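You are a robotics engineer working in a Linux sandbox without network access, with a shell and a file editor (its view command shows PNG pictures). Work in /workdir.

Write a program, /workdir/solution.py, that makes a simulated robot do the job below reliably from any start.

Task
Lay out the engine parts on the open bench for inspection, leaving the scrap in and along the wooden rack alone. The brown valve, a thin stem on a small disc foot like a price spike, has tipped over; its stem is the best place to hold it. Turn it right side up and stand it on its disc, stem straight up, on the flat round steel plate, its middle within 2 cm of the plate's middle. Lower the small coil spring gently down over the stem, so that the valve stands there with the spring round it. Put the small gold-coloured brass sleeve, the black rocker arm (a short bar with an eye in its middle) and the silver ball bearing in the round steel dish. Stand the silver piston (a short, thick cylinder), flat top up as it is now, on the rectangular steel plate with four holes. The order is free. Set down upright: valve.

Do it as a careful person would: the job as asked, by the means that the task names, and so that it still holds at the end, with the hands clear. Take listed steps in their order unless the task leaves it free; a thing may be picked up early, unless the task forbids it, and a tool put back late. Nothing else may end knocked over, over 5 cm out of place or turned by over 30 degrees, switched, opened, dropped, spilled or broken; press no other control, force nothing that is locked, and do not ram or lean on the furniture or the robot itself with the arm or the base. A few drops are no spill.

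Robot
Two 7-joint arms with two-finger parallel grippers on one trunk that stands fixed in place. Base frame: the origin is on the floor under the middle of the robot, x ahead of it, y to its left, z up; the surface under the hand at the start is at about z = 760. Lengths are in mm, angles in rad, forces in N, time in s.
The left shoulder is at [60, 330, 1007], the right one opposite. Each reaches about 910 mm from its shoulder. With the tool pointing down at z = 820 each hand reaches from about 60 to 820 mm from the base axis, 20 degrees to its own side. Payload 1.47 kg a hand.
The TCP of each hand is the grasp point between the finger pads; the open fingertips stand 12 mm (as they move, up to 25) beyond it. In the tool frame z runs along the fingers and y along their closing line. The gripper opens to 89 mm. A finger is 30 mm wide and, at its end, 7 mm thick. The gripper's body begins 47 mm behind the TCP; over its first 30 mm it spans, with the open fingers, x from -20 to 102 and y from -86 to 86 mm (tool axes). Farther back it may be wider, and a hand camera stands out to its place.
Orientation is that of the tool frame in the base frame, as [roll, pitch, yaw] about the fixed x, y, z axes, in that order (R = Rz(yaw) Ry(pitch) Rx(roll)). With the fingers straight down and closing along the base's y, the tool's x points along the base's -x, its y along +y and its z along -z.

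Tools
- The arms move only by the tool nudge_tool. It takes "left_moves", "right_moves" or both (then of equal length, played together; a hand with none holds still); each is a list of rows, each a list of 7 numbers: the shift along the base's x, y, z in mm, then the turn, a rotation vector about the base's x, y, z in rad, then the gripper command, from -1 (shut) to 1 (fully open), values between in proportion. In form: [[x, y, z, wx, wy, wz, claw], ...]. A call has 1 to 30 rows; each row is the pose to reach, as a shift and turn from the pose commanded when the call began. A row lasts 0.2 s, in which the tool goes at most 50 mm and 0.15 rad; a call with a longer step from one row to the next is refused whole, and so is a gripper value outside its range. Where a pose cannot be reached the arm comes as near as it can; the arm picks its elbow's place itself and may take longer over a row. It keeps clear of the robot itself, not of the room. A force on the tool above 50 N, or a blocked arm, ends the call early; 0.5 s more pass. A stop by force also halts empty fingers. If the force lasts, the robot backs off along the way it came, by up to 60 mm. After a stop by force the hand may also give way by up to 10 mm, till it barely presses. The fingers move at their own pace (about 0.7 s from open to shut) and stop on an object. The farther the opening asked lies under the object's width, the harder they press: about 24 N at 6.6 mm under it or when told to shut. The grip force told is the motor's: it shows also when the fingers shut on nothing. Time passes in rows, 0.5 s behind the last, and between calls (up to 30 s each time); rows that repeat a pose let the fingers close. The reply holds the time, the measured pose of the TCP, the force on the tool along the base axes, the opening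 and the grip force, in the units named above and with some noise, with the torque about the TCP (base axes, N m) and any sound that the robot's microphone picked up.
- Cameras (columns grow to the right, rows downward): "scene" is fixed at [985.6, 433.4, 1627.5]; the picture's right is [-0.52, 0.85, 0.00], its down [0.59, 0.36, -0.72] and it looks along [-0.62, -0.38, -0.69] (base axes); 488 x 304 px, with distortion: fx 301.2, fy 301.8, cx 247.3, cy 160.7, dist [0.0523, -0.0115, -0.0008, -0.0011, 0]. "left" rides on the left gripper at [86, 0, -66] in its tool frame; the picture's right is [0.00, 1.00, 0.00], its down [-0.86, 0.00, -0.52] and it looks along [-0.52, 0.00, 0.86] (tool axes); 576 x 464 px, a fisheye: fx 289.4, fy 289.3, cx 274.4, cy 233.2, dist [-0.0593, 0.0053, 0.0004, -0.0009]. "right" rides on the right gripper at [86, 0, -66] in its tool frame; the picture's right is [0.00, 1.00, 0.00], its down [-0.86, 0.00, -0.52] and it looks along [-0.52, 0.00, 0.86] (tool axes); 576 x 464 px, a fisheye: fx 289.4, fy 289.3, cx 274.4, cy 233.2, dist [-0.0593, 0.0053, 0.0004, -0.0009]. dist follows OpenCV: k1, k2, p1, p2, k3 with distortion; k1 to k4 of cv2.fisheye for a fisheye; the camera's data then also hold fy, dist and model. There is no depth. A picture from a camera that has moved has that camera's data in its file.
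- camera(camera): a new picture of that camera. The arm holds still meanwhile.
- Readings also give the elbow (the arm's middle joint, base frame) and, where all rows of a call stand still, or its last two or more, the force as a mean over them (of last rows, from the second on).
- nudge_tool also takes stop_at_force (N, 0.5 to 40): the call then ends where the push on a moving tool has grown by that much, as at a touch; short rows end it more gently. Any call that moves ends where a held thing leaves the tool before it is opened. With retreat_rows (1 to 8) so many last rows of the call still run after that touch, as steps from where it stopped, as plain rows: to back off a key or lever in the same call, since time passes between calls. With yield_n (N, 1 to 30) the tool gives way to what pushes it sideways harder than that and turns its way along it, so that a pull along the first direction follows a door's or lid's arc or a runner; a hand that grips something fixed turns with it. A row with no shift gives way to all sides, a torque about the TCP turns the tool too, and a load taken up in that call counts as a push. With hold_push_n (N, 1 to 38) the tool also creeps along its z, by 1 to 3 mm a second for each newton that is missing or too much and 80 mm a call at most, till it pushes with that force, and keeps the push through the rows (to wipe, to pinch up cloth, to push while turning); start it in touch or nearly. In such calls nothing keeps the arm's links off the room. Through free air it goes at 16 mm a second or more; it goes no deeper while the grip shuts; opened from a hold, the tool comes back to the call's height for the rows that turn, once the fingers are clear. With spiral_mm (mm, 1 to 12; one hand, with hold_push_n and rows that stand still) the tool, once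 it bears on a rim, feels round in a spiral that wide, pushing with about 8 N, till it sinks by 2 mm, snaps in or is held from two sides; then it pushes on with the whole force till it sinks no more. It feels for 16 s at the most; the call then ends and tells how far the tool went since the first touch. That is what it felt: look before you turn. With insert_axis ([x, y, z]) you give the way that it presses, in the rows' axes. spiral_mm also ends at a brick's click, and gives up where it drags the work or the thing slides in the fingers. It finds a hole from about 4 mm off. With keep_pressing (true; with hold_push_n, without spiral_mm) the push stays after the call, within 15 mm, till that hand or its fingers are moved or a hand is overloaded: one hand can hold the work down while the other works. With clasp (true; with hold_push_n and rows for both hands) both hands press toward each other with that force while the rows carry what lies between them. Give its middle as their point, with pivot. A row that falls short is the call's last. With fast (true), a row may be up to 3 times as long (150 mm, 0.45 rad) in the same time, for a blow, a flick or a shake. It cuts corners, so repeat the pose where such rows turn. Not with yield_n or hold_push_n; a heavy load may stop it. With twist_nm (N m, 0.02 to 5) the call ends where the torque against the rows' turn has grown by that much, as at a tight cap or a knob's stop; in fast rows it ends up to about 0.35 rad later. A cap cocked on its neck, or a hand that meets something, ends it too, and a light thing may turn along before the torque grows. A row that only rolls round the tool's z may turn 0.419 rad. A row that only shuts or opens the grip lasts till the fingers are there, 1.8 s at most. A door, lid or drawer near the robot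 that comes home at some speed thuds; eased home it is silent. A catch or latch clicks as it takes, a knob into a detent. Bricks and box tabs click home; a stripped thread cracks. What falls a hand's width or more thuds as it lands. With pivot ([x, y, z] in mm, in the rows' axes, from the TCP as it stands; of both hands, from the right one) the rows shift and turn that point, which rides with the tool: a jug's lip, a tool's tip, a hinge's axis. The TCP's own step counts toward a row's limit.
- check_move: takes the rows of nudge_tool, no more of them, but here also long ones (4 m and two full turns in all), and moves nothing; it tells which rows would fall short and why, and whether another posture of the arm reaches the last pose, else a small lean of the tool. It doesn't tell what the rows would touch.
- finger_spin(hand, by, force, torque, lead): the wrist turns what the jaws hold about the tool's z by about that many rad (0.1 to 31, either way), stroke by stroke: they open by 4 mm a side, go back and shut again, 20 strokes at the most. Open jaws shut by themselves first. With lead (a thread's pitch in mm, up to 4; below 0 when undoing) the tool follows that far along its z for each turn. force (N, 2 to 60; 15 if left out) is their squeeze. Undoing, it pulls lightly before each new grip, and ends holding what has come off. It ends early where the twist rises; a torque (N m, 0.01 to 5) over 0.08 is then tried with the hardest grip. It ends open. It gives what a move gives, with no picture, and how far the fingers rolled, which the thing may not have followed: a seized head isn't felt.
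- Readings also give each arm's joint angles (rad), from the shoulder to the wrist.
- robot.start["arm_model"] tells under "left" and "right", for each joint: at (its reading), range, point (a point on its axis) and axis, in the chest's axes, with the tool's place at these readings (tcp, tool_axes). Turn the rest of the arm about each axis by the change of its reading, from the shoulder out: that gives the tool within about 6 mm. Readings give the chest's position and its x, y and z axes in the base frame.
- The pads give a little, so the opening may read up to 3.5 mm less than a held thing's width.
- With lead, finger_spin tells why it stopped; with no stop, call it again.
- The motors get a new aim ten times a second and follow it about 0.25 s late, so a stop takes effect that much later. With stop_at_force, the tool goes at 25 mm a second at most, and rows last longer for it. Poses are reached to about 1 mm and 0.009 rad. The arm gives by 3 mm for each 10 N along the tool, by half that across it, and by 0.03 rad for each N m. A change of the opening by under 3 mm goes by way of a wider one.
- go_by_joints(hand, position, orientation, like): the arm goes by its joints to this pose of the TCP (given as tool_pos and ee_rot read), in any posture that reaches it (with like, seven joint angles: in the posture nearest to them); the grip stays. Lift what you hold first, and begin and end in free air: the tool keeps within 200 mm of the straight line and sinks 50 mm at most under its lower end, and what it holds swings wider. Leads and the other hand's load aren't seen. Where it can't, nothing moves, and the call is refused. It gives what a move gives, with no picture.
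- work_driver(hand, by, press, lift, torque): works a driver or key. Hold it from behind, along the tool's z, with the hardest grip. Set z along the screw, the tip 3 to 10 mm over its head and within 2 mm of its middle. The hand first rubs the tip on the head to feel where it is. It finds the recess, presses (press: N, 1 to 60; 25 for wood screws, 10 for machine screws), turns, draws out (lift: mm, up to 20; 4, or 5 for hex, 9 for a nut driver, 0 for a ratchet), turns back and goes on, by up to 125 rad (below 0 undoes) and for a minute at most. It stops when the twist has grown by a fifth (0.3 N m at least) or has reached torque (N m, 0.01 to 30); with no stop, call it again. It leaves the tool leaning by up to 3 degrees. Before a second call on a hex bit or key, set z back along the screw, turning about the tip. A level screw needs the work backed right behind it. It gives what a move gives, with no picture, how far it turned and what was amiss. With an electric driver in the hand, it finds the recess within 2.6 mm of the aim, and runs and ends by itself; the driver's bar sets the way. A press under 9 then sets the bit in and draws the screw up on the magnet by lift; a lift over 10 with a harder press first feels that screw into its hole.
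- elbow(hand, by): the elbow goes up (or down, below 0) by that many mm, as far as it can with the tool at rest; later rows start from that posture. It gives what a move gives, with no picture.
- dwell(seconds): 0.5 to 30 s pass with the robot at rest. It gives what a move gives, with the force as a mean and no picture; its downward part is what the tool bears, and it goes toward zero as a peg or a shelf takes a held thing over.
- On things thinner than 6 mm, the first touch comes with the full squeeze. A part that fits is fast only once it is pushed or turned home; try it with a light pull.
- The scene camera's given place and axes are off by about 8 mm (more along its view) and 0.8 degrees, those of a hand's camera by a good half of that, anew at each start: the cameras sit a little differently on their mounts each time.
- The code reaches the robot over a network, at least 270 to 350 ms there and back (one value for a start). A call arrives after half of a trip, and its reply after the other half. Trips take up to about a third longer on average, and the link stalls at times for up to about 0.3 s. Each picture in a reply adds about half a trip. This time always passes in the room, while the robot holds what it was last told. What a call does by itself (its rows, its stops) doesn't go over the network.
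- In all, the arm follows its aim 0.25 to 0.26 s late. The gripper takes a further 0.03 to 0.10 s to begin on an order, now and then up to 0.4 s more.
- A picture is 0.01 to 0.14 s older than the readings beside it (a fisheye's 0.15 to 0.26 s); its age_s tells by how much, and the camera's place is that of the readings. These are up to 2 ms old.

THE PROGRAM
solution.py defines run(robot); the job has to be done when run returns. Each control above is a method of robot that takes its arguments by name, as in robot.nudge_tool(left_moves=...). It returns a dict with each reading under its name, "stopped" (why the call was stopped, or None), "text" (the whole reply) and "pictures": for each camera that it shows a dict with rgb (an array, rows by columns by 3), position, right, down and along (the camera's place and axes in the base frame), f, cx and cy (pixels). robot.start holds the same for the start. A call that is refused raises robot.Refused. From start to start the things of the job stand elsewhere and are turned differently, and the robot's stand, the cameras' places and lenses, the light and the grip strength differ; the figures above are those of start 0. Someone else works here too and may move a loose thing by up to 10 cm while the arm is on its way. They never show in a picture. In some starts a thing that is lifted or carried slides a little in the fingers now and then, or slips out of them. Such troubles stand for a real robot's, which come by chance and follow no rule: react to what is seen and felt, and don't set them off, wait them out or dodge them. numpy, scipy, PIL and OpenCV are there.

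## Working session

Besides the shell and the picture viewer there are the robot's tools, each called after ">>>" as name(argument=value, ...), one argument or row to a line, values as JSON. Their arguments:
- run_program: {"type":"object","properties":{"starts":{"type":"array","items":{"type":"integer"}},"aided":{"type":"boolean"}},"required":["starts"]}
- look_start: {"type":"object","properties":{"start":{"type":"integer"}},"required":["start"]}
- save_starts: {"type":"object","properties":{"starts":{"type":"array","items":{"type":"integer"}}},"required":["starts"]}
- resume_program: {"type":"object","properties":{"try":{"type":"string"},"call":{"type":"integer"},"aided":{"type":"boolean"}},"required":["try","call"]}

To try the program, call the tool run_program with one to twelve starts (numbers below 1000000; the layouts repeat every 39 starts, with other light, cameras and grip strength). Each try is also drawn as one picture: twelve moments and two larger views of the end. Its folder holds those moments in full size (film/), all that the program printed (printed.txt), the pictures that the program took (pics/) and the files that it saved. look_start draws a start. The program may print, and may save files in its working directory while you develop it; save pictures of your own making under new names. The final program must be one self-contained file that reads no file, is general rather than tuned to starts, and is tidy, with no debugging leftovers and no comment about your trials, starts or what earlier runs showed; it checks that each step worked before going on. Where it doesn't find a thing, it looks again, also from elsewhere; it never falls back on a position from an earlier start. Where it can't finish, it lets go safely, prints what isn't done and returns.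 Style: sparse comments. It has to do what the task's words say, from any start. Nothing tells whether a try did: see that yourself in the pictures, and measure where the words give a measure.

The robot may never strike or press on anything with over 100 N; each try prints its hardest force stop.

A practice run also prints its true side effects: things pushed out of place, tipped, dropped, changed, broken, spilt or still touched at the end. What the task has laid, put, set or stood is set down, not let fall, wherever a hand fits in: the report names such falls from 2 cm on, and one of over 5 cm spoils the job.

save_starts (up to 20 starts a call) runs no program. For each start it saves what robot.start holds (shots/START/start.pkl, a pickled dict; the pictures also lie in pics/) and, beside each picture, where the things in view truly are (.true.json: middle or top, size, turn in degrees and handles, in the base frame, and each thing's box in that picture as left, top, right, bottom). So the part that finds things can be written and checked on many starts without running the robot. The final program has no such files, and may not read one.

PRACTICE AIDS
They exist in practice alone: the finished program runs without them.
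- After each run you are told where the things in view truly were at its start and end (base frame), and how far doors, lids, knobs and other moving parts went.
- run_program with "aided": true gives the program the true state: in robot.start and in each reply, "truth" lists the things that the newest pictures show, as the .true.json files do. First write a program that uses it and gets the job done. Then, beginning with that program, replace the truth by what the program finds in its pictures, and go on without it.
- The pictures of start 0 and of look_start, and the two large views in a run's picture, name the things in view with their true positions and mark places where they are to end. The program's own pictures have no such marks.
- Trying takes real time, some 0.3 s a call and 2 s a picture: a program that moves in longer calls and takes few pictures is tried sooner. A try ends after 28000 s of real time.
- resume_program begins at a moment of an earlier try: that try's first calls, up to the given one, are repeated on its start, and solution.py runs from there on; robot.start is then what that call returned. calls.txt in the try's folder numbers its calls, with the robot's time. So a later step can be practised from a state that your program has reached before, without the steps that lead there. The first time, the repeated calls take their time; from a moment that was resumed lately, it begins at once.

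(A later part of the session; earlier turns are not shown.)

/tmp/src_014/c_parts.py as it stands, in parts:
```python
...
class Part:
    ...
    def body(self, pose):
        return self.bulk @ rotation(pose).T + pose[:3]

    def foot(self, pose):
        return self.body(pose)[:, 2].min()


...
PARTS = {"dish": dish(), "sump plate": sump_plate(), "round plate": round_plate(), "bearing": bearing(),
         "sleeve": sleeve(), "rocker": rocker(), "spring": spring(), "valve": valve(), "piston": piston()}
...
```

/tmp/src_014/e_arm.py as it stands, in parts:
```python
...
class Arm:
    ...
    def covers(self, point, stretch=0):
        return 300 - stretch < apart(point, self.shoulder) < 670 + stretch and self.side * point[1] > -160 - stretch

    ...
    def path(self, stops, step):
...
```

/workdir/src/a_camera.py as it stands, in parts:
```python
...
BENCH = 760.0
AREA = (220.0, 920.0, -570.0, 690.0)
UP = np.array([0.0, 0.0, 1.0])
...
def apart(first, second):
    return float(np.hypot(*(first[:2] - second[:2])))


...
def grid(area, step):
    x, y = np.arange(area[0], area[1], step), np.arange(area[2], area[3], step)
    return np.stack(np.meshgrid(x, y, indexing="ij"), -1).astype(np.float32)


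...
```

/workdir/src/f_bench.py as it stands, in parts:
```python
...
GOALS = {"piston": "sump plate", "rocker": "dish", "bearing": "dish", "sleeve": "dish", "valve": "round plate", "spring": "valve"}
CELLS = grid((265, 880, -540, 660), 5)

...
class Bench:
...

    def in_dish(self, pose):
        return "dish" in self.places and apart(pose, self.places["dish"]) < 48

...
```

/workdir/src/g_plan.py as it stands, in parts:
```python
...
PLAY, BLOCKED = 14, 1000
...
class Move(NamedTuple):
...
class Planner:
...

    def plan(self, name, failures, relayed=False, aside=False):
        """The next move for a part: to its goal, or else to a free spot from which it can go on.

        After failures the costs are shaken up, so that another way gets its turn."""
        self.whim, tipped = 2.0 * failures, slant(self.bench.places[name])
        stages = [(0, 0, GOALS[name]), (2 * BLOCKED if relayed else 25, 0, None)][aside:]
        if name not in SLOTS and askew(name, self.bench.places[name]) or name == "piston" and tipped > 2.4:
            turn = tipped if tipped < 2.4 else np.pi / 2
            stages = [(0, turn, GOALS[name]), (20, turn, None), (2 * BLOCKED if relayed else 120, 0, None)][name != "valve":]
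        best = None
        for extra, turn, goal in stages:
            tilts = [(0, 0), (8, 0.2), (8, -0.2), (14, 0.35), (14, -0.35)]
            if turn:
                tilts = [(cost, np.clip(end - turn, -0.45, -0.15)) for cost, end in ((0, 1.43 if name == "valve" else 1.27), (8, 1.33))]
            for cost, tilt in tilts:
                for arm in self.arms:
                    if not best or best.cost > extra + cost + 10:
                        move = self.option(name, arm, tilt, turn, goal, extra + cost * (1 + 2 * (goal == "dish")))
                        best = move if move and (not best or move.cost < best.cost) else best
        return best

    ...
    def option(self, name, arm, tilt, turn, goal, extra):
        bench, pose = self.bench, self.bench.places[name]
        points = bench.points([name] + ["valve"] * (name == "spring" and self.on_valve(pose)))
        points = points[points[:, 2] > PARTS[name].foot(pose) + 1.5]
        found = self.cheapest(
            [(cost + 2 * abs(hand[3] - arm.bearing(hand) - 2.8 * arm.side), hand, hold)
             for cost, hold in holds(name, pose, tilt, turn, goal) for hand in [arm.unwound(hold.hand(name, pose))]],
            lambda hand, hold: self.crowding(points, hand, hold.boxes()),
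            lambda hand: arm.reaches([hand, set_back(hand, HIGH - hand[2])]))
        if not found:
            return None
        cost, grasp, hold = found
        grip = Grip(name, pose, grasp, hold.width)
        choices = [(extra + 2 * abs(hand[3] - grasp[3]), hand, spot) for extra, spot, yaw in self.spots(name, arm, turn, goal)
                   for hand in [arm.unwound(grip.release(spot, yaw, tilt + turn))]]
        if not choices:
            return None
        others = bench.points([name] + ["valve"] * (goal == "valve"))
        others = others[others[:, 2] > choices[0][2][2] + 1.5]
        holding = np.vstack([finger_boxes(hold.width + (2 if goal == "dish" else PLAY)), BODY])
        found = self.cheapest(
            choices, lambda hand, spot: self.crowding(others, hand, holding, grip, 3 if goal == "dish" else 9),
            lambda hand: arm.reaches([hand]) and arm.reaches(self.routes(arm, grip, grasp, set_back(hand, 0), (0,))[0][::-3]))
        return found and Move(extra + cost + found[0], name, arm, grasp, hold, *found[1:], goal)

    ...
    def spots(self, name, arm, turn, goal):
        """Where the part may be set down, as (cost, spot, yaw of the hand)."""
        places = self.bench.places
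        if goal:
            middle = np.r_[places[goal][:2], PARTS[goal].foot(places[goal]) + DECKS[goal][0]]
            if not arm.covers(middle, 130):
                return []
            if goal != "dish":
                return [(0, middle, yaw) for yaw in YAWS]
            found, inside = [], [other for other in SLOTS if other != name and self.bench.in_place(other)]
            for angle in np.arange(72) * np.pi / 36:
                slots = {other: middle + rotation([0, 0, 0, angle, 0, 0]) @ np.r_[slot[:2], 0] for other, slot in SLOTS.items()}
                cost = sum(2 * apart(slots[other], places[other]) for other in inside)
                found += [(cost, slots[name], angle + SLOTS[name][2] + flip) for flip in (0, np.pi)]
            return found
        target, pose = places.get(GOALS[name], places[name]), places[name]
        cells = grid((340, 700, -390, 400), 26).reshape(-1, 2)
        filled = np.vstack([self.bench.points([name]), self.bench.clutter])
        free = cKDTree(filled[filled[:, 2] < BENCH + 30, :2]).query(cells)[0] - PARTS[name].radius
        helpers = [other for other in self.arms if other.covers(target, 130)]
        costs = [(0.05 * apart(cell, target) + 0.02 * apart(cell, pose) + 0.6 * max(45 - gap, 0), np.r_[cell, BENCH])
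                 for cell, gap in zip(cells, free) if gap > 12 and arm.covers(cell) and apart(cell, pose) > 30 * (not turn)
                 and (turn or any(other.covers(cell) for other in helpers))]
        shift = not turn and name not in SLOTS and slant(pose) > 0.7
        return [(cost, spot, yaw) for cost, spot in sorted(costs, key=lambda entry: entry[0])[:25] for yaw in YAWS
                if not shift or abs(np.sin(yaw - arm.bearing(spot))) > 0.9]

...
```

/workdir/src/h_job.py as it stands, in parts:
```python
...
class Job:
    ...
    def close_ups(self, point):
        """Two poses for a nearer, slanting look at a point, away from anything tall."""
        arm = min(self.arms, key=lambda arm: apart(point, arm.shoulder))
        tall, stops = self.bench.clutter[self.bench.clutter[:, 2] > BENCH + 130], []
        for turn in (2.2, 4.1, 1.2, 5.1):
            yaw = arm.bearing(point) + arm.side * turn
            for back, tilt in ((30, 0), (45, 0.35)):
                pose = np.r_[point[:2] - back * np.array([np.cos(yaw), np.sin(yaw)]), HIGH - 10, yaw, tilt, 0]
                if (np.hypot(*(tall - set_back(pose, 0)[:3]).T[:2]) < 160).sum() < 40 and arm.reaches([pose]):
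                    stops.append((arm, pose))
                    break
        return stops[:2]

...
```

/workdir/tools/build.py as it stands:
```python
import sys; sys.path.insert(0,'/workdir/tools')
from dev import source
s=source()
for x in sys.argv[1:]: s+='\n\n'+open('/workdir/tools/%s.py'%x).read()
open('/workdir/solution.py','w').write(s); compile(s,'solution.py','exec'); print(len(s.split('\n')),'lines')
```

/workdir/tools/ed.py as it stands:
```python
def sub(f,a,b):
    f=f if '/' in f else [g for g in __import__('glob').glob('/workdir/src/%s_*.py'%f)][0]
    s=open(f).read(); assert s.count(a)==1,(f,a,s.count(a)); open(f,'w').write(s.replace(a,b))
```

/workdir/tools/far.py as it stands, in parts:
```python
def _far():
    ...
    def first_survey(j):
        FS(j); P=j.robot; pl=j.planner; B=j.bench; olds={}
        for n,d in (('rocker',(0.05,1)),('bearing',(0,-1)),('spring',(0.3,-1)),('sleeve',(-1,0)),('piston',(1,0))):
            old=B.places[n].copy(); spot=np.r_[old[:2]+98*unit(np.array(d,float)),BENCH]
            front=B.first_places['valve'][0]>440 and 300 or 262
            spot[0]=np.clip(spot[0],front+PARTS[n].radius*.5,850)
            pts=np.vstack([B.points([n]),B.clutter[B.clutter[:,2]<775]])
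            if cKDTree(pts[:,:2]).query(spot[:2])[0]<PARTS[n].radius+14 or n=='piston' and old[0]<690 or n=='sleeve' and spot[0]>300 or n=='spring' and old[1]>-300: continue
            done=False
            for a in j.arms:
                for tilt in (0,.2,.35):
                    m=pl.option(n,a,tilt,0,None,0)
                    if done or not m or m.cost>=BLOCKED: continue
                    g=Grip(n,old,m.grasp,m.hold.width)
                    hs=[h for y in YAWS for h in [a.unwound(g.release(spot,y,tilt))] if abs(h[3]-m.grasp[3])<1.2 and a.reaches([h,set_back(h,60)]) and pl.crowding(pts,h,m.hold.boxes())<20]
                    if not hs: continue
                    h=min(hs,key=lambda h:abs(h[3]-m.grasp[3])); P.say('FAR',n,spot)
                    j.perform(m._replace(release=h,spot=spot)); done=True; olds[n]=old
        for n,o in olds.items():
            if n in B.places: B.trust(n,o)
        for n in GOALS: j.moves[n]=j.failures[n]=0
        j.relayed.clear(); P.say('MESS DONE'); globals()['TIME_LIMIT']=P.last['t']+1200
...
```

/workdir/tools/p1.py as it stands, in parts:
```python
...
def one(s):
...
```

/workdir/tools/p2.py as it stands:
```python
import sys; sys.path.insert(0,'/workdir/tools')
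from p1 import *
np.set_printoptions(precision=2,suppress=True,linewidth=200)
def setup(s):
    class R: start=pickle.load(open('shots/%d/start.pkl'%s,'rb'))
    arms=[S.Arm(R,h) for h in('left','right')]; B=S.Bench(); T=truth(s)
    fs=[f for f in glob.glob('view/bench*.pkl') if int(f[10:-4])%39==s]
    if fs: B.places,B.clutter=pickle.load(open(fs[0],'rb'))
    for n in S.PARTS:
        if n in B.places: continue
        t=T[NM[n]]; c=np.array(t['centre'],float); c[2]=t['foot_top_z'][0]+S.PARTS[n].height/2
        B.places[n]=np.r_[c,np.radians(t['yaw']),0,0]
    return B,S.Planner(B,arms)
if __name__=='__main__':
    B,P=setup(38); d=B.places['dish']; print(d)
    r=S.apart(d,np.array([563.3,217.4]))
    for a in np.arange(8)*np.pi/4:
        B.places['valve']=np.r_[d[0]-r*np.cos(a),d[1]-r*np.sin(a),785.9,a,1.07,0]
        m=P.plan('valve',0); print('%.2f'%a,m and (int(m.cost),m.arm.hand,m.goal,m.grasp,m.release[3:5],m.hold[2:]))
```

>>> run_program(
  starts=[16,12,24,6,33,25],
  aided=true,
)

```text
start 16: the program ran to its end; ended at 664 s after 287 calls; force stops 0; side effects: none; picture: runs/018_start16/film.png
truly, at the start (base frame, mm): burnt valve middle [438.0, 25.0, 771.0], turned -22.0 degrees; thrust plate middle [390.0, 9.0, 763.0], turned 139.0 degrees; valve spring middle [540.0, -291.0, 778.0], turned -178.0 degrees; brass bush middle [405.0, -119.0, 770.0], turned 93.0 degrees; steel parts dish middle [571.0, 335.0, 773.0], turned -6.0 degrees; rocker arm middle [350.0, 529.0, 771.0], turned 38.0 degrees; piston middle [464.0, 216.0, 782.0], turned 126.0 degrees; sump plate middle [600.0, 184.0, 764.0], turned -70.0 degrees; ball bearing middle [395.0, -286.0, 766.0], turned 70.0 degrees
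truly, at the end (base frame, mm): burnt valve middle [389.0, 10.0, 801.0], turned -31.0 degrees; thrust plate middle [390.0, 9.0, 763.0], turned 139.0 degrees; valve spring middle [389.0, 11.0, 787.0], turned -172.0 degrees; brass bush middle [589.0, 317.0, 774.0], turned 47.0 degrees; steel parts dish middle [571.0, 335.0, 773.0], turned -6.0 degrees; rocker arm middle [552.0, 321.0, 775.0], turned 126.0 degrees; piston middle [600.0, 185.0, 790.0], turned 126.0 degrees; sump plate middle [600.0, 184.0, 764.0], turned -70.0 degrees; ball bearing middle [582.0, 354.0, 770.0], turned -20.0 degrees
truly, parts that move: carton flap turns from 0 (shut) to 150 (open) degrees: -0 at the start, -0 to -0 on the way, -0 at the end; degreaser spray bottle trigger turns from 0 (shut) to 20 (open) degrees: -0 at the start, -0 to -0 on the way, -0 at the end; alternator pulley turns from 0 (shut) to 360 (open) degrees: -0 at the start, -0 to -0 on the way, -0 at the end
Looking again: the rocker is not where it was
Looking again: the rocker slipped out of the fingers
Looking again: the bearing is not where it was
All parts are laid out.

start 12: the program ran to its end; ended at 494 s after 228 calls; force stops 0; side effects: none; picture: runs/018_start12/film.png
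truly, at the start (base frame, mm): burnt valve middle [407.0, -70.0, 795.0], turned -90.0 degrees; thrust plate middle [419.0, 34.0, 763.0], turned 105.0 degrees; valve spring middle [596.0, 0.0, 778.0], turned 132.0 degrees; brass bush middle [325.0, -60.0, 770.0], turned -21.0 degrees; steel parts dish middle [363.0, 178.0, 773.0], turned -9.0 degrees; rocker arm middle [410.0, 426.0, 771.0], turned 28.0 degrees; piston middle [467.0, -73.0, 782.0], turned -100.0 degrees; sump plate middle [762.0, 213.0, 764.0], turned -65.0 degrees; ball bearing middle [478.0, -423.0, 766.0], turned 174.0 degrees
truly, at the end (base frame, mm): burnt valve middle [421.0, 33.0, 801.0], turned -74.0 degrees; thrust plate middle [419.0, 34.0, 763.0], turned 105.0 degrees; valve spring middle [420.0, 34.0, 787.0], turned 127.0 degrees; brass bush middle [342.0, 161.0, 774.0], turned -11.0 degrees; steel parts dish middle [362.0, 177.0, 773.0], turned -8.0 degrees; rocker arm middle [352.0, 201.0, 775.0], turned 22.0 degrees; piston middle [762.0, 213.0, 790.0], turned -70.0 degrees; sump plate middle [762.0, 213.0, 764.0], turned -65.0 degrees; ball bearing middle [380.0, 169.0, 770.0], turned 149.0 degrees; alternator pulley middle [247.0, 866.0, 878.0], turned to -0.0 degrees (shut 0.0, open 360.0)
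truly, parts that move: alternator pulley turns from 0 (shut) to 360 (open) degrees: -0 at the start, -0 to -0 on the way, -0 at the end; carton flap turns from 0 (shut) to 150 (open) degrees: -0 at the start, -0 to -0 on the way, -0 at the end; degreaser spray bottle trigger turns from 0 (shut) to 20 (open) degrees: -0 at the start, -0 to -0 on the way, -0 at the end
Looking again: the rocker is not where it was
Looking again: the bearing is not where it was
All parts are laid out.

start 24: the program ran to its end; ended at 507 s after 216 calls; force stops 0; side effects: none; picture: runs/018_start24/film.png
truly, at the start (base frame, mm): burnt valve middle [457.0, -120.0, 795.0], turned -90.0 degrees; thrust plate middle [339.0, -109.0, 763.0], turned -167.0 degrees; valve spring middle [603.0, -409.0, 778.0], turned -26.0 degrees; brass bush middle [450.0, -213.0, 770.0], turned -58.0 degrees; steel parts dish middle [476.0, 178.0, 773.0], turned -91.0 degrees; rocker arm middle [569.0, 321.0, 771.0], turned 58.0 degrees; piston middle [521.0, 25.0, 782.0], turned 65.0 degrees; sump plate middle [615.0, 171.0, 764.0], turned -1.0 degrees; ball bearing middle [541.0, -376.0, 766.0], turned 116.0 degrees
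truly, at the end (base frame, mm): burnt valve middle [340.0, -110.0, 801.0], turned 15.0 degrees; thrust plate middle [339.0, -109.0, 763.0], turned -167.0 degrees; valve spring middle [340.0, -110.0, 787.0], turned -8.0 degrees; brass bush middle [468.0, 151.0, 774.0], turned 17.0 degrees; steel parts dish middle [475.0, 176.0, 773.0], turned -90.0 degrees; rocker arm middle [453.0, 191.0, 775.0], turned 59.0 degrees; piston middle [615.0, 170.0, 790.0], turned 66.0 degrees; sump plate middle [615.0, 171.0, 764.0], turned -1.0 degrees; ball bearing middle [495.0, 179.0, 770.0], turned 113.0 degrees
truly, parts that move: alternator pulley turns from 0 (shut) to 360 (open) degrees: -0 at the start, -0 to -0 on the way, -0 at the end; carton flap turns from 0 (shut) to 150 (open) degrees: -0 at the start, -0 to -0 on the way, -0 at the end
Looking again: the bearing is not where it was
All parts are laid out.

start 6: the program ran to its end; ended at 500 s after 235 calls; force stops 0; side effects: none; picture: runs/018_start6/film.png
truly, at the start (base frame, mm): burnt valve middle [407.0, -70.0, 795.0], turned -90.0 degrees; thrust plate middle [316.0, 48.0, 763.0], turned 84.0 degrees; valve spring middle [339.0, -100.0, 778.0], turned 82.0 degrees; brass bush middle [491.0, -216.0, 770.0], turned 130.0 degrees; steel parts dish middle [431.0, 366.0, 773.0], turned 176.0 degrees; rocker arm middle [367.0, 260.0, 771.0], turned -144.0 degrees; piston middle [740.0, 213.0, 782.0], turned -116.0 degrees; sump plate middle [610.0, 234.0, 764.0], turned 172.0 degrees; ball bearing middle [457.0, -294.0, 766.0], turned 94.0 degrees
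truly, at the end (base frame, mm): burnt valve middle [316.0, 49.0, 801.0], turned -76.0 degrees; thrust plate middle [316.0, 48.0, 763.0], turned 84.0 degrees; valve spring middle [317.0, 48.0, 787.0], turned 113.0 degrees; brass bush middle [415.0, 343.0, 774.0], turned -160.0 degrees; steel parts dish middle [431.0, 365.0, 773.0], turned 176.0 degrees; rocker arm middle [417.0, 385.0, 775.0], turned -147.0 degrees; piston middle [609.0, 234.0, 790.0], turned -115.0 degrees; sump plate middle [610.0, 234.0, 764.0], turned 172.0 degrees; ball bearing middle [453.0, 361.0, 770.0], turned -71.0 degrees; alternator pulley middle [247.0, 866.0, 878.0], turned to -0.0 degrees (shut 0.0, open 360.0)
truly, parts that move: alternator pulley turns from 0 (shut) to 360 (open) degrees: -0 at the start, -0 to -0 on the way, -0 at the end; carton flap turns from 0 (shut) to 150 (open) degrees: -0 at the start, -0 to -0 on the way, -0 at the end; degreaser spray bottle trigger turns from 0 (shut) to 20 (open) degrees: -0 at the start, -0 to -0 on the way, -0 at the end
Looking again: the bearing is not where it was
All parts are laid out.

start 33: the program ran to its end; ended at 864 s after 310 calls; force stops 0; side effects: none; picture: runs/018_start33/film.png
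truly, at the start (base frame, mm): burnt valve middle [457.0, -20.0, 807.0], turned -90.0 degrees; thrust plate middle [473.0, 70.0, 763.0], turned 100.0 degrees; valve spring middle [573.0, -88.0, 778.0], turned -15.0 degrees; brass bush middle [396.0, -185.0, 770.0], turned -137.0 degrees; steel parts dish middle [555.0, 305.0, 773.0], turned 107.0 degrees; rocker arm middle [462.0, 503.0, 771.0], turned -1.0 degrees; piston middle [824.0, 241.0, 782.0], turned 166.0 degrees; sump plate middle [593.0, 129.0, 764.0], turned -93.0 degrees; ball bearing middle [463.0, -31.0, 766.0], turned 136.0 degrees
truly, at the end (base frame, mm): burnt valve middle [475.0, 70.0, 801.0], turned -91.0 degrees; thrust plate middle [473.0, 70.0, 763.0], turned 100.0 degrees; valve spring middle [475.0, 69.0, 787.0], turned -15.0 degrees; brass bush middle [532.0, 311.0, 774.0], turned -133.0 degrees; steel parts dish middle [557.0, 309.0, 773.0], turned 107.0 degrees; rocker arm middle [564.0, 335.0, 775.0], turned -17.0 degrees; piston middle [905.0, 243.0, 782.0], turned -50.0 degrees; sump plate middle [593.0, 129.0, 764.0], turned -93.0 degrees; ball bearing middle [564.0, 289.0, 770.0], turned 126.0 degrees
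truly, parts that move: carton flap turns from 0 (shut) to 150 (open) degrees: -0 at the start, -0 to -0 on the way, -0 at the end; alternator pulley turns from 0 (shut) to 360 (open) degrees: -0 at the start, -0 to -0 on the way, -0 at the end
Looking again: the rocker slipped out of the fingers
Looking again: the piston is not where it was
Looking again: the piston slipped out of the fingers
Looking again: the rocker is not where it was
Looking again: the sleeve slipped out of the fingers
Looking again: the sleeve slipped out of the fingers
Not done: piston

start 25: the program ran to its end; ended at 624 s after 263 calls; force stops 0; side effects: none; picture: runs/018_start25/film.png
truly, at the start (base frame, mm): burnt valve middle [407.0, -20.0, 795.0], turned -90.0 degrees; thrust plate middle [333.0, 77.0, 763.0], turned -39.0 degrees; valve spring middle [361.0, -90.0, 778.0], turned -113.0 degrees; brass bush middle [384.0, -255.0, 770.0], turned 97.0 degrees; steel parts dish middle [470.0, 237.0, 773.0], turned -90.0 degrees; rocker arm middle [410.0, 492.0, 771.0], turned -89.0 degrees; piston middle [592.0, -127.0, 782.0], turned -7.0 degrees; sump plate middle [613.0, 236.0, 764.0], turned 28.0 degrees; ball bearing middle [604.0, -201.0, 766.0], turned -152.0 degrees
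truly, at the end (base frame, mm): burnt valve middle [334.0, 77.0, 801.0], turned -90.0 degrees; thrust plate middle [333.0, 77.0, 763.0], turned -39.0 degrees; valve spring middle [334.0, 78.0, 787.0], turned -69.0 degrees; brass bush middle [465.0, 261.0, 774.0], turned 37.0 degrees; steel parts dish middle [471.0, 236.0, 773.0], turned -89.0 degrees; rocker arm middle [496.0, 234.0, 775.0], turned -95.0 degrees; piston middle [613.0, 236.0, 790.0], turned -3.0 degrees; sump plate middle [613.0, 236.0, 764.0], turned 28.0 degrees; ball bearing middle [454.0, 222.0, 770.0], turned -11.0 degrees
truly, parts that move: carton flap turns from 0 (shut) to 150 (open) degrees: -0 at the start, -0 to -0 on the way, -0 at the end; degreaser spray bottle trigger turns from 0 (shut) to 20 (open) degrees: -0 at the start, -0 to -0 on the way, -0 at the end; alternator pulley turns from 0 (shut) to 360 (open) degrees: -0 at the start, -0 to -0 on the way, -0 at the end
Looking again: the rocker is not where it was
Looking again: the bearing is not where it was
All parts are laid out.
```

```bash
cd /workdir; grep -v -E "sighted [a-z]|lower|opening|held e" runs/018_start33/notes.txt | cut -c1-260 | head -60; for s in 16 12 24 6 25; do echo == $s; grep -E "FAR|UPDATE|FAIL" runs/018_start$s/notes.txt | cut -c1-240; done
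```

```text
  49.1 UPDATE 13 views: dish 1.04  | sump plate 1.06  | round plate 1.07  | bearing 0.33 e[0.4 0.5 0. ] dt0 | sleeve 0.94  | rocker 1.02  | spring 0.88  | valve 0.67 e[0.9 2.4 0. ] dt0 | piston 0.89  cpu 39
  94.2 UPDATE 17 views: bearing 0.43 e[0.4 0.  0. ] dt0 | valve 0.80 e[0.2 0.4 0. ] dt0 cpu 58
  94.2 FAR rocker [468.3 601.6 760. ]
  94.2 MOVE rocker left -> None cost 16 [463. 504. 787.] 6.27 0.00 [468. 602. 787.] 6.28 0.00 (22, 14, 0) cpu 58
 139.5   ! nudge_tool stopped in row 7 (left hand): the held thing left the tool; the commanded pose is now the measured one []
 139.5   TROUBLE in carry the rocker slipped out of the fingers
 164.4 UPDATE 4 views: dish 1.37  | rocker 0.99  | piston 1.33  cpu 62
 164.4 FAR piston [850.  241.8 760. ]
 164.4 MOVE piston left -> None cost 11 [820. 242. 795.] 3.14 0.35 [845. 242. 795.] 3.14 0.35 (52, 14, 0) cpu 66
 204.8 MESS DONE
 204.8 MOVE piston left -> sump plate cost 15 [820. 242. 795.] 3.14 0.35 [589. 130. 803.] 3.14 0.35 (52, 14, 0) cpu 68
 212.8    sighted FAIL piston L-0.34 e[-25.5  -0.2   0.5] dt0 pic 28
 212.8   TROUBLE in pick the piston is not where it was
 230.6 UPDATE 4 views: dish 1.30  | sump plate 1.37  | round plate 1.25  | spring 0.88  | piston 0.93  cpu 77
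 230.6 MOVE piston left -> sump plate cost 15 [847. 242. 795.] 3.14 0.35 [589. 130. 803.] 3.14 0.35 (52, 14, 0) cpu 78
 258.7   TROUBLE in carry the piston slipped out of the fingers
 277.9 UPDATE 4 views: dish 1.31  | sump plate 1.37  | round plate 1.29  | spring 0.92  | piston 0.97  cpu 90
 277.9 MOVE rocker left -> dish cost 7 [463. 504. 787.] 6.27 0.00 [562. 329. 791.] 6.02 0.00 (22, 14, 0) cpu 96
 302.5    sighted FAIL rocker L-0.89 e[ -7.6 -39.3  -3. ] dt0 pic 39
 302.5   TROUBLE in pick the rocker is not where it was
 326.1 UPDATE 4 views: dish 1.36  | rocker 0.97  cpu 101
 326.1 MOVE rocker left -> dish cost 16 [472. 544. 787.] 5.99 0.00 [562. 329. 791.] 6.02 0.00 (22, 14, 0) cpu 106
 371.3 MOVE sleeve left -> dish cost 19 [ 396. -184.  789.] 3.14 0.00 [533. 310. 793.] 2.61 0.00 (22, 14, 0) cpu 119
 404.8   TROUBLE in carry the sleeve slipped out of the fingers
 427.6 UPDATE 4 views: sump plate 1.03  | round plate 1.30  | bearing 0.34 e[0.6 0.1 0. ] dt0 | sleeve 1.28  | spring 1.20  | valve 0.99 e[1.2 2.3 0. ] dt0 | bearing 0.42 e[-168.9  -83.4    0.3] dt89 cpu 135
 475.1 UPDATE 13 views: dish 1.30  | sump plate 1.37  | round plate 1.38  | bearing 0.37 e[0.4 0.3 0. ] dt0 | sleeve 1.24  | rocker 1.26  | spring 1.16  | valve 1.03  | piston 1.21  | bearing 0.37 e[0.4 0.3 0. ] dt0 cpu 163
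 510.5 UPDATE 15 views: bearing 0.47 e[0.5 0.1 0. ] dt0 | bearing 0.47 e[0.5 0.1 0. ] dt0 cpu 180
 510.5 MOVE sleeve left -> dish cost 19 [ 397. -186.  789.] 3.14 0.00 [531. 311. 793.] 2.61 0.00 (22, 14, 0) cpu 194
 567.9   ! nudge_tool stopped in row 8 (left hand): the held thing left the tool; the commanded pose is now the measured one []
 567.9   TROUBLE in carry the sleeve slipped out of the fingers
 592.3 UPDATE 4 views: sump plate 1.02  | round plate 1.34  | bearing 0.29 e[0.3 0.6 0. ] dt0 | sleeve 0.92  | spring 1.19  | valve 0.97  | bearing 0.30 e[ 82.8 151.5  14.1] dt69 cpu 210
 616.7 UPDATE 6 views: bearing 0.41 e[0.6 0.9 0. ] dt0 | bearing 0.41 e[0.6 0.9 0. ] dt0 cpu 222
 616.7 MOVE sleeve left -> dish cost 16 [ 399. -120.  789.] 2.09 0.00 [531. 311. 793.] 2.61 0.00 (22, 14, 0) cpu 239
 682.9 MOVE valve left -> round plate cost 0 [458. -18. 832.] 2.09 0.00 [473.  71. 826.] 2.09 0.00 (5, 14, 0) cpu 256
 732.5 MOVE bearing left -> dish cost 8 [464. -30. 786.] 2.09 0.00 [564. 291. 790.] 1.92 0.00 (42, 14, 0) cpu 263
 775.2 MOVE spring left -> valve cost 2 [573. -87. 798.] 1.31 0.00 [475.  71. 807.] 1.31 0.00 (23, 14, 0) cpu 268
 847.3 UPDATE 6 views: dish 1.16  | sump plate 1.36  | round plate 1.29  | bearing 1.17  | sleeve 1.35  | rocker 1.24  | spring 1.10 e[ 0.8  2.8 -1.2] dt6 | valve 0.75 e[0.9 2.  0. ] dt0 | piston 1.30  cpu 284
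 863.7 END cpu 288
== 16
  47.2 UPDATE 13 views: dish 1.00  | sump plate 1.09  | round plate 0.86  | bearing 0.96  | sleeve 0.91  | rocker 0.92  | spring 0.99  | valve 0.74 e[-0.5  0.8 -0.3] dt-1 | piston 1.07  cpu 36
  47.2 FAR rocker [355.7 627.7 760. ]
 111.2 FAR bearing [ 395.1 -384.3  760. ]
 193.0    sighted FAIL rocker L-0.79 e[ -4.2 -97.1  -3. ] dt0 pic 26
 212.6 UPDATE 4 views: dish 1.27  | sump plate 0.97  | rocker 0.92  | valve 0.97 e[-0.2 -1.6 -3.7] dt-5 | piston 1.27  cpu 52
 263.0 UPDATE 4 views: dish 1.27  | sump plate 0.87  | rocker 0.38 e[-4.3  2.2 -3. ] dt-90 | piston 1.08  | rocker 1.06 e[-3.3  1.5 -0.3] dt0 cpu 71
 329.8    sighted FAIL bearing L-0.80 e[-0.9 97.7  0. ] dt0 pic 41
 348.2 UPDATE 4 views: round plate 0.99  | bearing 0.98  | sleeve 1.22  | spring 1.39  | valve 0.91 e[-1.   1.  -0.1] dt-1 cpu 86
 642.6 UPDATE 7 views: dish 1.06  | sump plate 1.20  | round plate 1.20  | bearing 1.16  | sleeve 1.17  | rocker 0.62 e[-2.2 -2.  -0.3] dt0 | spring 0.99  | valve 0.75 e[-0.2 -0.9  0.1] dt1 | piston 1.33  cpu 147
== 12
  45.8 UPDATE 13 views: dish 1.01  | sump plate 1.03  | round plate 1.05  | bearing 0.96  | sleeve 0.99  | rocker 0.99  | spring 0.76 e[-0.3 -0.3  0. ] dt0 | valve 1.01  | piston 1.05  cpu 31
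  45.8 FAR rocker [414.4 523.7 760. ]
 110.5 FAR bearing [ 478.1 -521.2  760. ]
 200.4    sighted FAIL rocker L-0.83 e[ -5.5 -98.2  -3. ] dt0 pic 26
 220.4 UPDATE 4 views: dish 1.29  | round plate 1.33  | rocker 1.01  cpu 43
 270.0    sighted FAIL bearing L-0.75 e[-0.9 97.8  0. ] dt0 pic 35
 289.0 UPDATE 4 views: round plate 1.12  | bearing 0.81  | sleeve 1.28  | valve 1.21  cpu 50
 482.9 UPDATE 7 views: dish 1.13  | sump plate 1.11  | round plate 1.26  | bearing 1.20  | sleeve 1.31  | rocker 1.21  | spring 1.10  | valve 0.75 e[-1.6 -0.5  0. ] dt0 | piston 1.09  cpu 72
== 24
  45.8 UPDATE 13 views: dish 1.07  | sump plate 1.00  | round plate 1.00  | bearing 0.97  | sleeve 0.92  | rocker 0.89  | spring 0.80  | valve 0.88  | piston 1.02  cpu 34
  45.8 FAR bearing [ 540.8 -474.7  760. ]
 107.3 FAR spring [ 631.4 -503.7  760. ]
 225.3    sighted FAIL bearing L-0.70 e[ 0.8 97.3  0. ] dt0 pic 30
 245.7 UPDATE 4 views: round plate 1.36  | bearing 0.77 e[-0.6 -0.7  0. ] dt0 | sleeve 1.26  | spring 0.47 e[0.8 0.8 0. ] dt0 | valve 1.14  | spring 0.56 e[0.6 0.7 0. ] dt0 cpu 72
 278.5 UPDATE 6 views: spring 0.72 e[0.6 0.2 0. ] dt0 cpu 82
 490.5 UPDATE 7 views: dish 1.23  | sump plate 1.03  | round plate 1.07  | bearing 0.89  | sleeve 1.13  | rocker 1.09  | spring 0.96  | valve 0.75 e[-0.8 -0.7  0. ] dt0 | piston 1.18  cpu 109
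== 6
  44.0 UPDATE 13 views: dish 1.10  | sump plate 1.00  | round plate 0.92  | bearing 0.82  | sleeve 0.91  | rocker 0.96  | spring 0.87  | valve 0.94  | piston 0.94  cpu 30
  44.0 FAR bearing [ 456.8 -393.   760. ]
 189.9    sighted FAIL bearing L-0.67 e[-0.2 97.   0. ] dt0 pic 26
 208.0 UPDATE 4 views: round plate 1.01  | bearing 0.85  | sleeve 1.17  | spring 1.37  | valve 1.20  cpu 43
 486.8 UPDATE 9 views: dish 1.29  | sump plate 1.02  | round plate 1.14  | bearing 1.24  | sleeve 1.24  | rocker 1.08  | spring 1.11  | valve 0.75 e[ 0.3 -1.5  0. ] dt0 | piston 1.18  cpu 73
== 25
  47.4 UPDATE 13 views: dish 1.03  | sump plate 1.00  | round plate 0.92  | bearing 0.82  | sleeve 1.06  | rocker 0.90  | spring 0.95  | valve 1.03  | piston 1.07  cpu 31
  47.4 FAR rocker [414.9 589.4 760. ]
 113.6 FAR bearing [ 603.4 -299.3  760. ]
 208.0    sighted FAIL rocker L-0.85 e[ -6.  -99.5  -3. ] dt0 pic 26
 229.8 UPDATE 4 views: dish 1.37  | sump plate 0.84  | rocker 0.88  | piston 1.08  cpu 44
 291.7    sighted FAIL bearing L-0.78 e[ 1.4 97.7  0. ] dt0 pic 35
 310.9 UPDATE 4 views: dish 1.11  | sump plate 0.78 e[ 0.4 -1.3  0. ] dt0 | round plate 1.35  | bearing 0.97  | rocker 0.99  | spring 1.20  | valve 1.19  | piston 1.06 e[-0.2 -2.5  0.5] dt0 cpu 70
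 609.4 UPDATE 7 views: dish 1.16  | sump plate 1.02  | round plate 1.19  | bearing 1.09  | sleeve 1.13  | rocker 1.07  | spring 1.25  | valve 0.75 e[-1.5 -0.2  0.1] dt0 | piston 1.07  cpu 112
```

```bash
cd /workdir; export OMP_NUM_THREADS=1 OPENBLAS_NUM_THREADS=1; python3 - <<'E'
import sys; sys.path.insert(0,'tools')
from ed import sub
sub('g','''(14, 0.35), (14, -0.35)]''','''(14, 0.35), (14, -0.35), (70, 0.6), (90, 0.85)]''')
E
cat > /tmp/t.py <<'E'
import sys; sys.path.insert(0,'/workdir/tools')
from p2 import *
B,P=setup(33)
for n,x,y in [('piston',x,243) for x in (850,870,890,905,920,935,950)]+[('piston',880,100),('spring',780,-400),('spring',760,-20),('bearing',760,-100)]:
    B,P=setup(33); B.places['valve'][:3]=[457,60,795]; B.places[n][:2]=x,y; t=time.time(); m=P.plan(n,0); print(n,x,y,m and (int(m.cost),m.arm.hand,m.goal,m.grasp,m.release,m.hold[2:]),'%.1f'%(time.time()-t))
for x in (850,880,900,920):
    B,P=setup(23); B.places['sump plate'][0]=x; m=P.plan('piston',0); print('plate',x,m and (int(m.cost),m.arm.hand,m.goal,m.grasp,m.release,m.hold[2:]))
    if m and not m.goal:
        B.places['piston'][:2]=m.spot[:2]; m=P.plan('piston',0,True); print('  then',x,m and (int(m.cost),m.arm.hand,m.goal,m.grasp,m.release,m.hold[2:]))
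E
python3 /tmp/t.py
```

```text
piston 850 243 (14, 'left', 'sump plate', array([845.49, 244.21, 795.3 ,   2.88,   0.35,   0.  ]), array([589.01, 129.48, 803.3 ,   3.14,   0.35,   0.  ]), (52, 14, 0)) 1.3
piston 870 243 (71, 'left', 'sump plate', array([862.57, 244.99, 793.74,   2.88,   0.6 ,   0.  ]), array([589.83, 136.14, 801.74,   2.09,   0.6 ,   0.  ]), (52, 14, 0)) 3.8
piston 890 243 (71, 'left', 'sump plate', array([882.57, 244.99, 793.74,   2.88,   0.6 ,   0.  ]), array([589.83, 136.14, 801.74,   2.09,   0.6 ,   0.  ]), (52, 14, 0)) 4.2
piston 905 243 (91, 'left', 'sump plate', array([889.84, 247.06, 793.74,   2.88,   0.6 ,   0.  ]), array([580.09, 121.63, 801.74,   3.67,   0.6 ,   0.  ]), (52, 8, 8)) 3.8
piston 920 243 (111, 'left', 'sump plate', array([902.39, 238.28, 791.49,   3.4 ,   0.85,   0.  ]), array([576.06, 124.76, 799.49,   3.4 ,   0.85,   0.  ]), (52, 8, 8)) 4.4
piston 935 243 None 4.4
piston 950 243 None 4.6
piston 880 100 (105, 'left', 'sump plate', array([872.76, 107.24, 791.49,   2.36,   0.85,   0.  ]), array([586.44, 136.72, 799.49,   2.36,   0.85,   0.  ]), (52, 14, 0)) 4.6
spring 780 -400 (70, 'right', None, array([ 776.89, -400.83,  797.86,   -2.88,    0.2 ,    0.  ]), array([388.89,  -0.83, 797.86,  -2.88,   0.2 ,   0.  ]), (23, 14, 0)) 8.5
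spring 760 -20 (69, 'left', None, array([756.08, -16.08, 797.2 ,   2.36,   0.35,   0.  ]), array([386.45,  -0.  , 797.2 ,   3.14,   0.35,   0.  ]), (23, 14, 0)) 7.1
bearing 760 -100 (78, 'right', None, array([ 756.78, -103.22,  788.48,   -2.36,    0.2 ,    0.  ]), array([388.05, 153.72, 788.48,  -2.62,   0.2 ,   0.  ]), (42, 14, 0)) 7.7
plate 850 (20, 'left', 'sump plate', array([ 621.64, -122.58,  795.3 ,    3.4 ,    0.35,    0.  ]), array([845.33, 251.62, 803.3 ,   3.14,   0.35,   0.  ]), (52, 14, 0))
plate 880 None
plate 900 None
plate 920 None
```

```bash
cd /workdir; export OMP_NUM_THREADS=1 OPENBLAS_NUM_THREADS=1; python3 - <<'E'
import sys; sys.path.insert(0,'tools')
from ed import sub
sub('g','if not arm.covers(middle, 130):','if not arm.covers(middle, 190):')
sub('g','''        helpers = [other for other in self.arms if other.covers(target, 130)]
''','''        nearest = min(self.arms, key=lambda other: apart(target, other.shoulder))
        helpers = [other for other in self.arms if other is nearest or other.covers(target, 130)]
''')
sub('a','AREA = (220.0, 920.0,','AREA = (220.0, 940.0,')
sub('f','grid((265, 880,','grid((265, 920,')
E
python3 /tmp/t.py | tail -8; time python3 tools/p1.py | cut -c1-200
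```

```text
bearing 760 -100 (78, 'right', None, array([ 756.78, -103.22,  788.48,   -2.36,    0.2 ,    0.  ]), array([388.05, 153.72, 788.48,  -2.62,   0.2 ,   0.  ]), (42, 14, 0)) 9.6
plate 850 (20, 'left', 'sump plate', array([ 621.64, -122.58,  795.3 ,    3.4 ,    0.35,    0.  ]), array([845.33, 251.62, 803.3 ,   3.14,   0.35,   0.  ]), (52, 14, 0))
plate 880 (54, 'right', None, array([ 626.16, -121.37,  796.12,   -1.05,    0.  ,    0.  ]), array([574.  ,  78.  , 796.12,  -1.05,   0.  ,   0.  ]), (52, 14, 0))
  then 880 (71, 'left', 'sump plate', array([570.15,  84.66, 793.74,   2.09,   0.6 ,   0.  ]), array([873.34, 255.46, 801.74,   2.62,   0.6 ,   0.  ]), (52, 14, 0))
plate 900 (55, 'right', None, array([ 626.16, -121.37,  796.12,   -1.05,    0.  ,    0.  ]), array([574.  ,  78.  , 796.12,  -1.05,   0.  ,   0.  ]), (52, 14, 0))
  then 900 (72, 'left', 'sump plate', array([570.15,  84.66, 793.74,   2.09,   0.6 ,   0.  ]), array([892.57, 253.61, 801.74,   2.88,   0.6 ,   0.  ]), (52, 14, 0))
plate 920 (56, 'right', None, array([ 626.16, -121.37,  796.12,   -1.05,    0.  ,    0.  ]), array([574.  ,  78.  , 796.12,  -1.05,   0.  ,   0.  ]), (52, 14, 0))
  then 920 (2016, 'left', None, array([574.  ,  78.  , 796.12,   2.36,   0.  ,   0.  ]), array([678.  , 182.  , 796.12,   2.36,   0.  ,   0.  ]), (52, 14, 0))
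 0c pisL>0/34 rocL>7/44 beaR~44/24 beaL>1/44 sleL>16/44 valL>6/38 sprL>2/46 11s
 1c pisL>0/34 rocL>3/44 beaR>0/44 sleR>27/34 valL>1/38 sprL>1/26 7s
 2c pisR~39t-0.30/46 pisR~36t-0.30/47 pisL>0/34 rocL>9/39 beaR>3/24 sleL>33/29 valL~40t-0.38/28 valL>0/38 sprR~34t-0.30/28 sprL>2/36 27s
 3  pisL>8t0.20/48 rocL>0/44 beaR~39/24 beaL>2/44 sleL>16/24 valL>0/38 sprL>0/26 7s
 4c pisL~141/38 pisL~45t-0.30/47 pisL>2/34 rocL>2/44 beaR~42/24 beaL>2/24 sleL>16/24 valR~40t-0.38/28 valL>0/38 sprR~34t-0.30/28 sprL>0/28 20s
 5  pisL>0/34 rocL>1/44 beaR~42/24 beaL>26t-0.20/52 sleL>31t-0.20/33 valL>0/38 sprR>0/26 16s
 6c pisL>2/34 rocL>2/44 beaR~44/24 beaL>13/44 sleR~43/24 sleL>14/24 valL>0/38 sprL>2/46 9s
 7c pisL>0/34 rocL>1/44 beaR~42/24 beaL>0/44 sleR~38/24 sleL>16/24 valL>0/38 sprR>2/26 15s
 8c pisR~42t-0.30/47 pisL>0/34 rocL>2/34 beaR~43/24 beaL>2/44 sleL>18/39 valR~43t-0.38/29 valL>0/38 sprL~33t-0.30/29 sprL>1/26 28s
 9  pisL>0/34 rocL>0/24 beaL>0/39 sleL>14/44 valL>0/38 sprL>0/26 2s
10  pisL>0/34 rocL>0/44 beaR>3/24 sleR>16/24 valL>0/38 sprL>0/26 3s
11c pisL>0/34 rocL>0/31 beaR~43/24 beaL>7/44 sleR~43/24 sleL>14/44 valL>0/38 sprR>10/26 27s
12  pisL>0/34 rocL>1/34 beaR>0/24 sleL>18/24 valL>0/38 sprL>0/26 3s
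13c pisL>0/34 rocL>2/44 beaR~41/24 beaL>2/44 sleL>15/24 valL>0/38 sprL>7/26 10s
14c pisL>0/34 rocL>3/24 beaL>30t-0.20/32 sleL>38/24 valL>0/38 sprR>0/26 10s
15c pisL>2/34 rocL>2/24 beaR>0/39 sleR>20/44 valL>2/38 sprL>8/26 5s
16c pisL>0/34 rocL>12/24 beaR~43/24 beaL>5/44 sleL>20/31 valR>21t-0.38/28 sprR>0/26 20s
17c pisL>0/34 rocL>4/44 beaR~39/29 beaL>1/44 sleL>18/24 valL>0/38 sprL>0/26 12s
18c pisL>0/34 rocL>59t0.35/59 beaL>15/44 sleL>15/44 valL>0/38 sprL>0/26 8s
19c pisL~49t-0.30/50 pisL>8t0.20/48 rocL>0/44 beaL>0/44 sleR>5/39 valR~70t-0.38/28 valL>2/38 sprL~31t-0.30/28 sprL>1/91 35s
20c pisL>0/34 rocL>67t-0.35/61 beaL>38t0.20/42 sleL>27/39 valL>0/38 sprR>0/26 24s
21c pisL>0/39 rocL>0/44 beaR~39/24 beaL>1/44 sleL>11/44 valL>0/38 sprL>0/26 13s
22c pisL>1/34 rocL>0/24 beaR>3/24 sleR>31/24 valL>0/38 sprL>0/26 8s
23c pisL>19t0.35/54 rocL>2/44 beaL>2/44 sleR~44/44 sleL>18/24 valL>0/38 sprL>0/26 19s
24c pisL>0/34 rocL>3/44 beaR>0/24 sleR>15/24 valL>3/38 sprR>0/26 5s
25  pisL>0/34 rocL>3/34 beaL>27t0.20/32 sleR~38/24 sleL>17/44 valL>0/38 sprL>0/26 16s
26  pisL>0/37 rocL>0/44 beaR>2/24 sleL>12/24 valL>0/38 sprR>0/26 3s
27c pisL>8t0.20/48 rocL>2/44 beaR>16/31 sleL>21/39 valL>0/38 sprL>0/26 12s
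28  pisL>0/34 rocL>0/44 beaR~38/24 beaL>1/44 sleL>17/24 valL>0/38 sprR>0/26 10s
29c pisL>0/34 rocL>3/44 beaR~46/24 beaL>2/44 sleL>14/24 valL>0/38 sprR>0/26 18s
30  pisL>0/34 rocL>25t-0.20/32 beaR~43/24 beaL>0/44 sleR~39/24 sleL>15/44 valL>0/38 sprL>0/26 19s
31  pisL>0/34 rocL>2/44 beaR~40/24 beaL>1/44 sleL>12/24 valL>0/38 sprR>0/26 10s
32  pisL>0/34 rocL>0/44 beaR~46/24 beaL>0/44 sleL>20/29 valL>0/38 sprR>0/26 14s
33c pisL>15t0.35/54 rocL>6/24 beaR~134t0.85/74 beaL>0/44 sleL>14/24 valL>1/38 sprL>1/36 32s
34  pisL>0/34 rocL>24t-0.20/32 beaL>0/44 sleR>16/24 valL>0/38 sprR>0/26 3s
35c pisR>14t0.35/54 rocR>20/44 beaR>10/24 sleR>16/26 valL>0/38 sprR>0/26 7s
36  pisL>0/34 rocL>2/39 beaR~42/24 beaL>2/44 sleR~43/24 sleL>15/34 valL>0/38 sprR>0/26 14s
37  pisL>0/34 rocL>2/31 beaR~41/24 beaL>2/44 sleL>15/44 valL>0/38 sprR>0/26 9s
38  pisL>0/34 rocL>1/24 beaR>2/24 sleL>13/44 valL>0/38 sprL>0/26 2s
real	4m26.376s
user	8m28.766s
sys	0m3.413s
```

```bash
cd /workdir; export OMP_NUM_THREADS=1 OPENBLAS_NUM_THREADS=1; python3 - <<'E'
import sys; sys.path.insert(0,'tools')
from ed import sub
sub('g','''(14, 0.35), (14, -0.35), (70, 0.6), (90, 0.85)]''','''(14, 0.35), (14, -0.35)] + [(70, 0.6), (90, 0.85)] * far''')
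sub('g','''        best = None
        for extra, turn, goal in stages:
''','''        ends = [pose for other, pose in self.bench.places.items() if other in (name, GOALS[name])]
        best, far = None, any(apart(end, self.nearest(end).shoulder) > 740 for end in ends)
        for extra, turn, goal in stages:
''')
sub('g','''    def plan(self, name,''','''    def nearest(self, point):
        return min(self.arms, key=lambda arm: apart(point, arm.shoulder))

    def plan(self, name,''')
sub('g','''        nearest = min(self.arms, key=lambda other: apart(target, other.shoulder))
        helpers = [other for other in self.arms if other is nearest or other.covers(target, 130)]
''','''        helpers = [other for other in self.arms if other.covers(target, 130)] or [self.nearest(target)]
''')
sub('h','''        arm = min(self.arms, key=lambda arm: apart(point, arm.shoulder))
''','''        arm = self.planner.nearest(point)
''')
sub('g','''        return found and Move(extra + cost + found[0], name,''','''        return found and Move(extra + cost + found[0] + BLOCKED * bench.bears(name), name,''')
sub('f','''    def in_dish(self, pose):''','''    def bears(self, name):
        """Whether another part rests on top of this one."""
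        part, pose = PARTS[name], self.places[name]
        return any(apart(place, pose) < part.radius and PARTS[other].foot(place) > part.body(pose)[:, 2].max() - 4
                   for other, place in self.places.items() if other in GOALS)

    def in_dish(self, pose):''')
E
python3 /tmp/t.py | cut -c1-150; time python3 tools/p1.py 33 23 35 4 18 20| cut -c1-200
```

```text
piston 850 243 (14, 'left', 'sump plate', array([845.49, 244.21, 795.3 ,   2.88,   0.35,   0.  ]), array([589.01, 129.48, 803.3 ,   3.14,   0.35,   0.
piston 870 243 (71, 'left', 'sump plate', array([862.57, 244.99, 793.74,   2.88,   0.6 ,   0.  ]), array([589.83, 136.14, 801.74,   2.09,   0.6 ,   0.
piston 890 243 (71, 'left', 'sump plate', array([882.57, 244.99, 793.74,   2.88,   0.6 ,   0.  ]), array([589.83, 136.14, 801.74,   2.09,   0.6 ,   0.
piston 905 243 (91, 'left', 'sump plate', array([889.84, 247.06, 793.74,   2.88,   0.6 ,   0.  ]), array([580.09, 121.63, 801.74,   3.67,   0.6 ,   0.
piston 920 243 (111, 'left', 'sump plate', array([902.39, 238.28, 791.49,   3.4 ,   0.85,   0.  ]), array([576.06, 124.76, 799.49,   3.4 ,   0.85,   0
piston 935 243 None 5.5
piston 950 243 None 5.6
piston 880 100 (105, 'left', 'sump plate', array([872.76, 107.24, 791.49,   2.36,   0.85,   0.  ]), array([586.44, 136.72, 799.49,   2.36,   0.85,   0
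spring 780 -400 (70, 'right', None, array([ 776.89, -400.83,  797.86,   -2.88,    0.2 ,    0.  ]), array([388.89,  -0.83, 797.86,  -2.88,   0.2 ,   0.
spring 760 -20 (69, 'left', None, array([756.08, -16.08, 797.2 ,   2.36,   0.35,   0.  ]), array([386.45,  -0.  , 797.2 ,   3.14,   0.35,   0.  ]), (2
bearing 760 -100 (78, 'right', None, array([ 756.78, -103.22,  788.48,   -2.36,    0.2 ,    0.  ]), array([388.05, 153.72, 788.48,  -2.62,   0.2 ,   0
plate 850 (20, 'left', 'sump plate', array([ 621.64, -122.58,  795.3 ,    3.4 ,    0.35,    0.  ]), array([845.33, 251.62, 803.3 ,   3.14,   0.35,   0
plate 880 (54, 'right', None, array([ 626.16, -121.37,  796.12,   -1.05,    0.  ,    0.  ]), array([574.  ,  78.  , 796.12,  -1.05,   0.  ,   0.  ]), 
  then 880 (71, 'left', 'sump plate', array([570.15,  84.66, 793.74,   2.09,   0.6 ,   0.  ]), array([873.34, 255.46, 801.74,   2.62,   0.6 ,   0.  ])
plate 900 (55, 'right', None, array([ 626.16, -121.37,  796.12,   -1.05,    0.  ,    0.  ]), array([574.  ,  78.  , 796.12,  -1.05,   0.  ,   0.  ]), 
  then 900 (72, 'left', 'sump plate', array([570.15,  84.66, 793.74,   2.09,   0.6 ,   0.  ]), array([892.57, 253.61, 801.74,   2.88,   0.6 ,   0.  ])
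plate 920 (56, 'right', None, array([ 626.16, -121.37,  796.12,   -1.05,    0.  ,    0.  ]), array([574.  ,  78.  , 796.12,  -1.05,   0.  ,   0.  ]), 
  then 920 (2016, 'left', None, array([574.  ,  78.  , 796.12,   2.36,   0.  ,   0.  ]), array([678.  , 182.  , 796.12,   2.36,   0.  ,   0.  ]), (52,
33c pisL>15t0.35/54 rocL>6/24 [bea 2061] sleL>14/24 [bea 2061] valL>1/38 beaL>1/44 sprL>1/36 29s
23c pisL>19t0.35/54 rocL>2/44 beaL>2/44 sleR~44/44 sleL>18/24 valL>0/38 sprL>0/26 10s
35c pisR>14t0.35/54 rocR>20/44 beaR>10/24 sleR>16/26 valL>0/38 sprR>0/26 6s
 4c pisL~141/38 pisL~45t-0.30/47 pisL>2/34 rocL>2/44 beaR~42/24 beaL>2/24 sleL>16/24 valR~40t-0.38/28 valL>0/38 sprR~34t-0.30/28 sprL>0/28 19s
18c pisL>0/34 rocL>59t0.35/59 beaL>15/44 sleL>15/44 valL>0/38 sprL>0/26 5s
20c pisL>0/34 rocL>67t-0.35/61 beaL>38t0.20/42 sleL>27/39 valL>0/38 sprR>0/26 15s
real	0m50.408s
user	1m25.164s
sys	0m0.885s
```

```bash
cd /workdir; sed -i 's/front+PARTS\[n\].radius\*.5,850)/front+PARTS[n].radius*.5,905)/; s/for tilt in (0,.2,.35):/for tilt in (0,.2,.35,.6,.85):/; s/for n,d in ((.rocker.,(0.05,1)),(.bearing.,(0,-1)),(.spring.,(0.3,-1)),(.sleeve.,(-1,0)),(.piston.,(1,0))):/for n,d in (("piston",(1,0)),):/' tools/far.py; grep -n "for n,d\|905\|for tilt" tools/far.py; python3 tools/build.py proxy far spy
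```

```text
5:        for n,d in (("piston",(1,0)),):
8:            spot[0]=np.clip(spot[0],front+PARTS[n].radius*.5,905)
13:                for tilt in (0,.2,.35,.6,.85):
1565 lines
```

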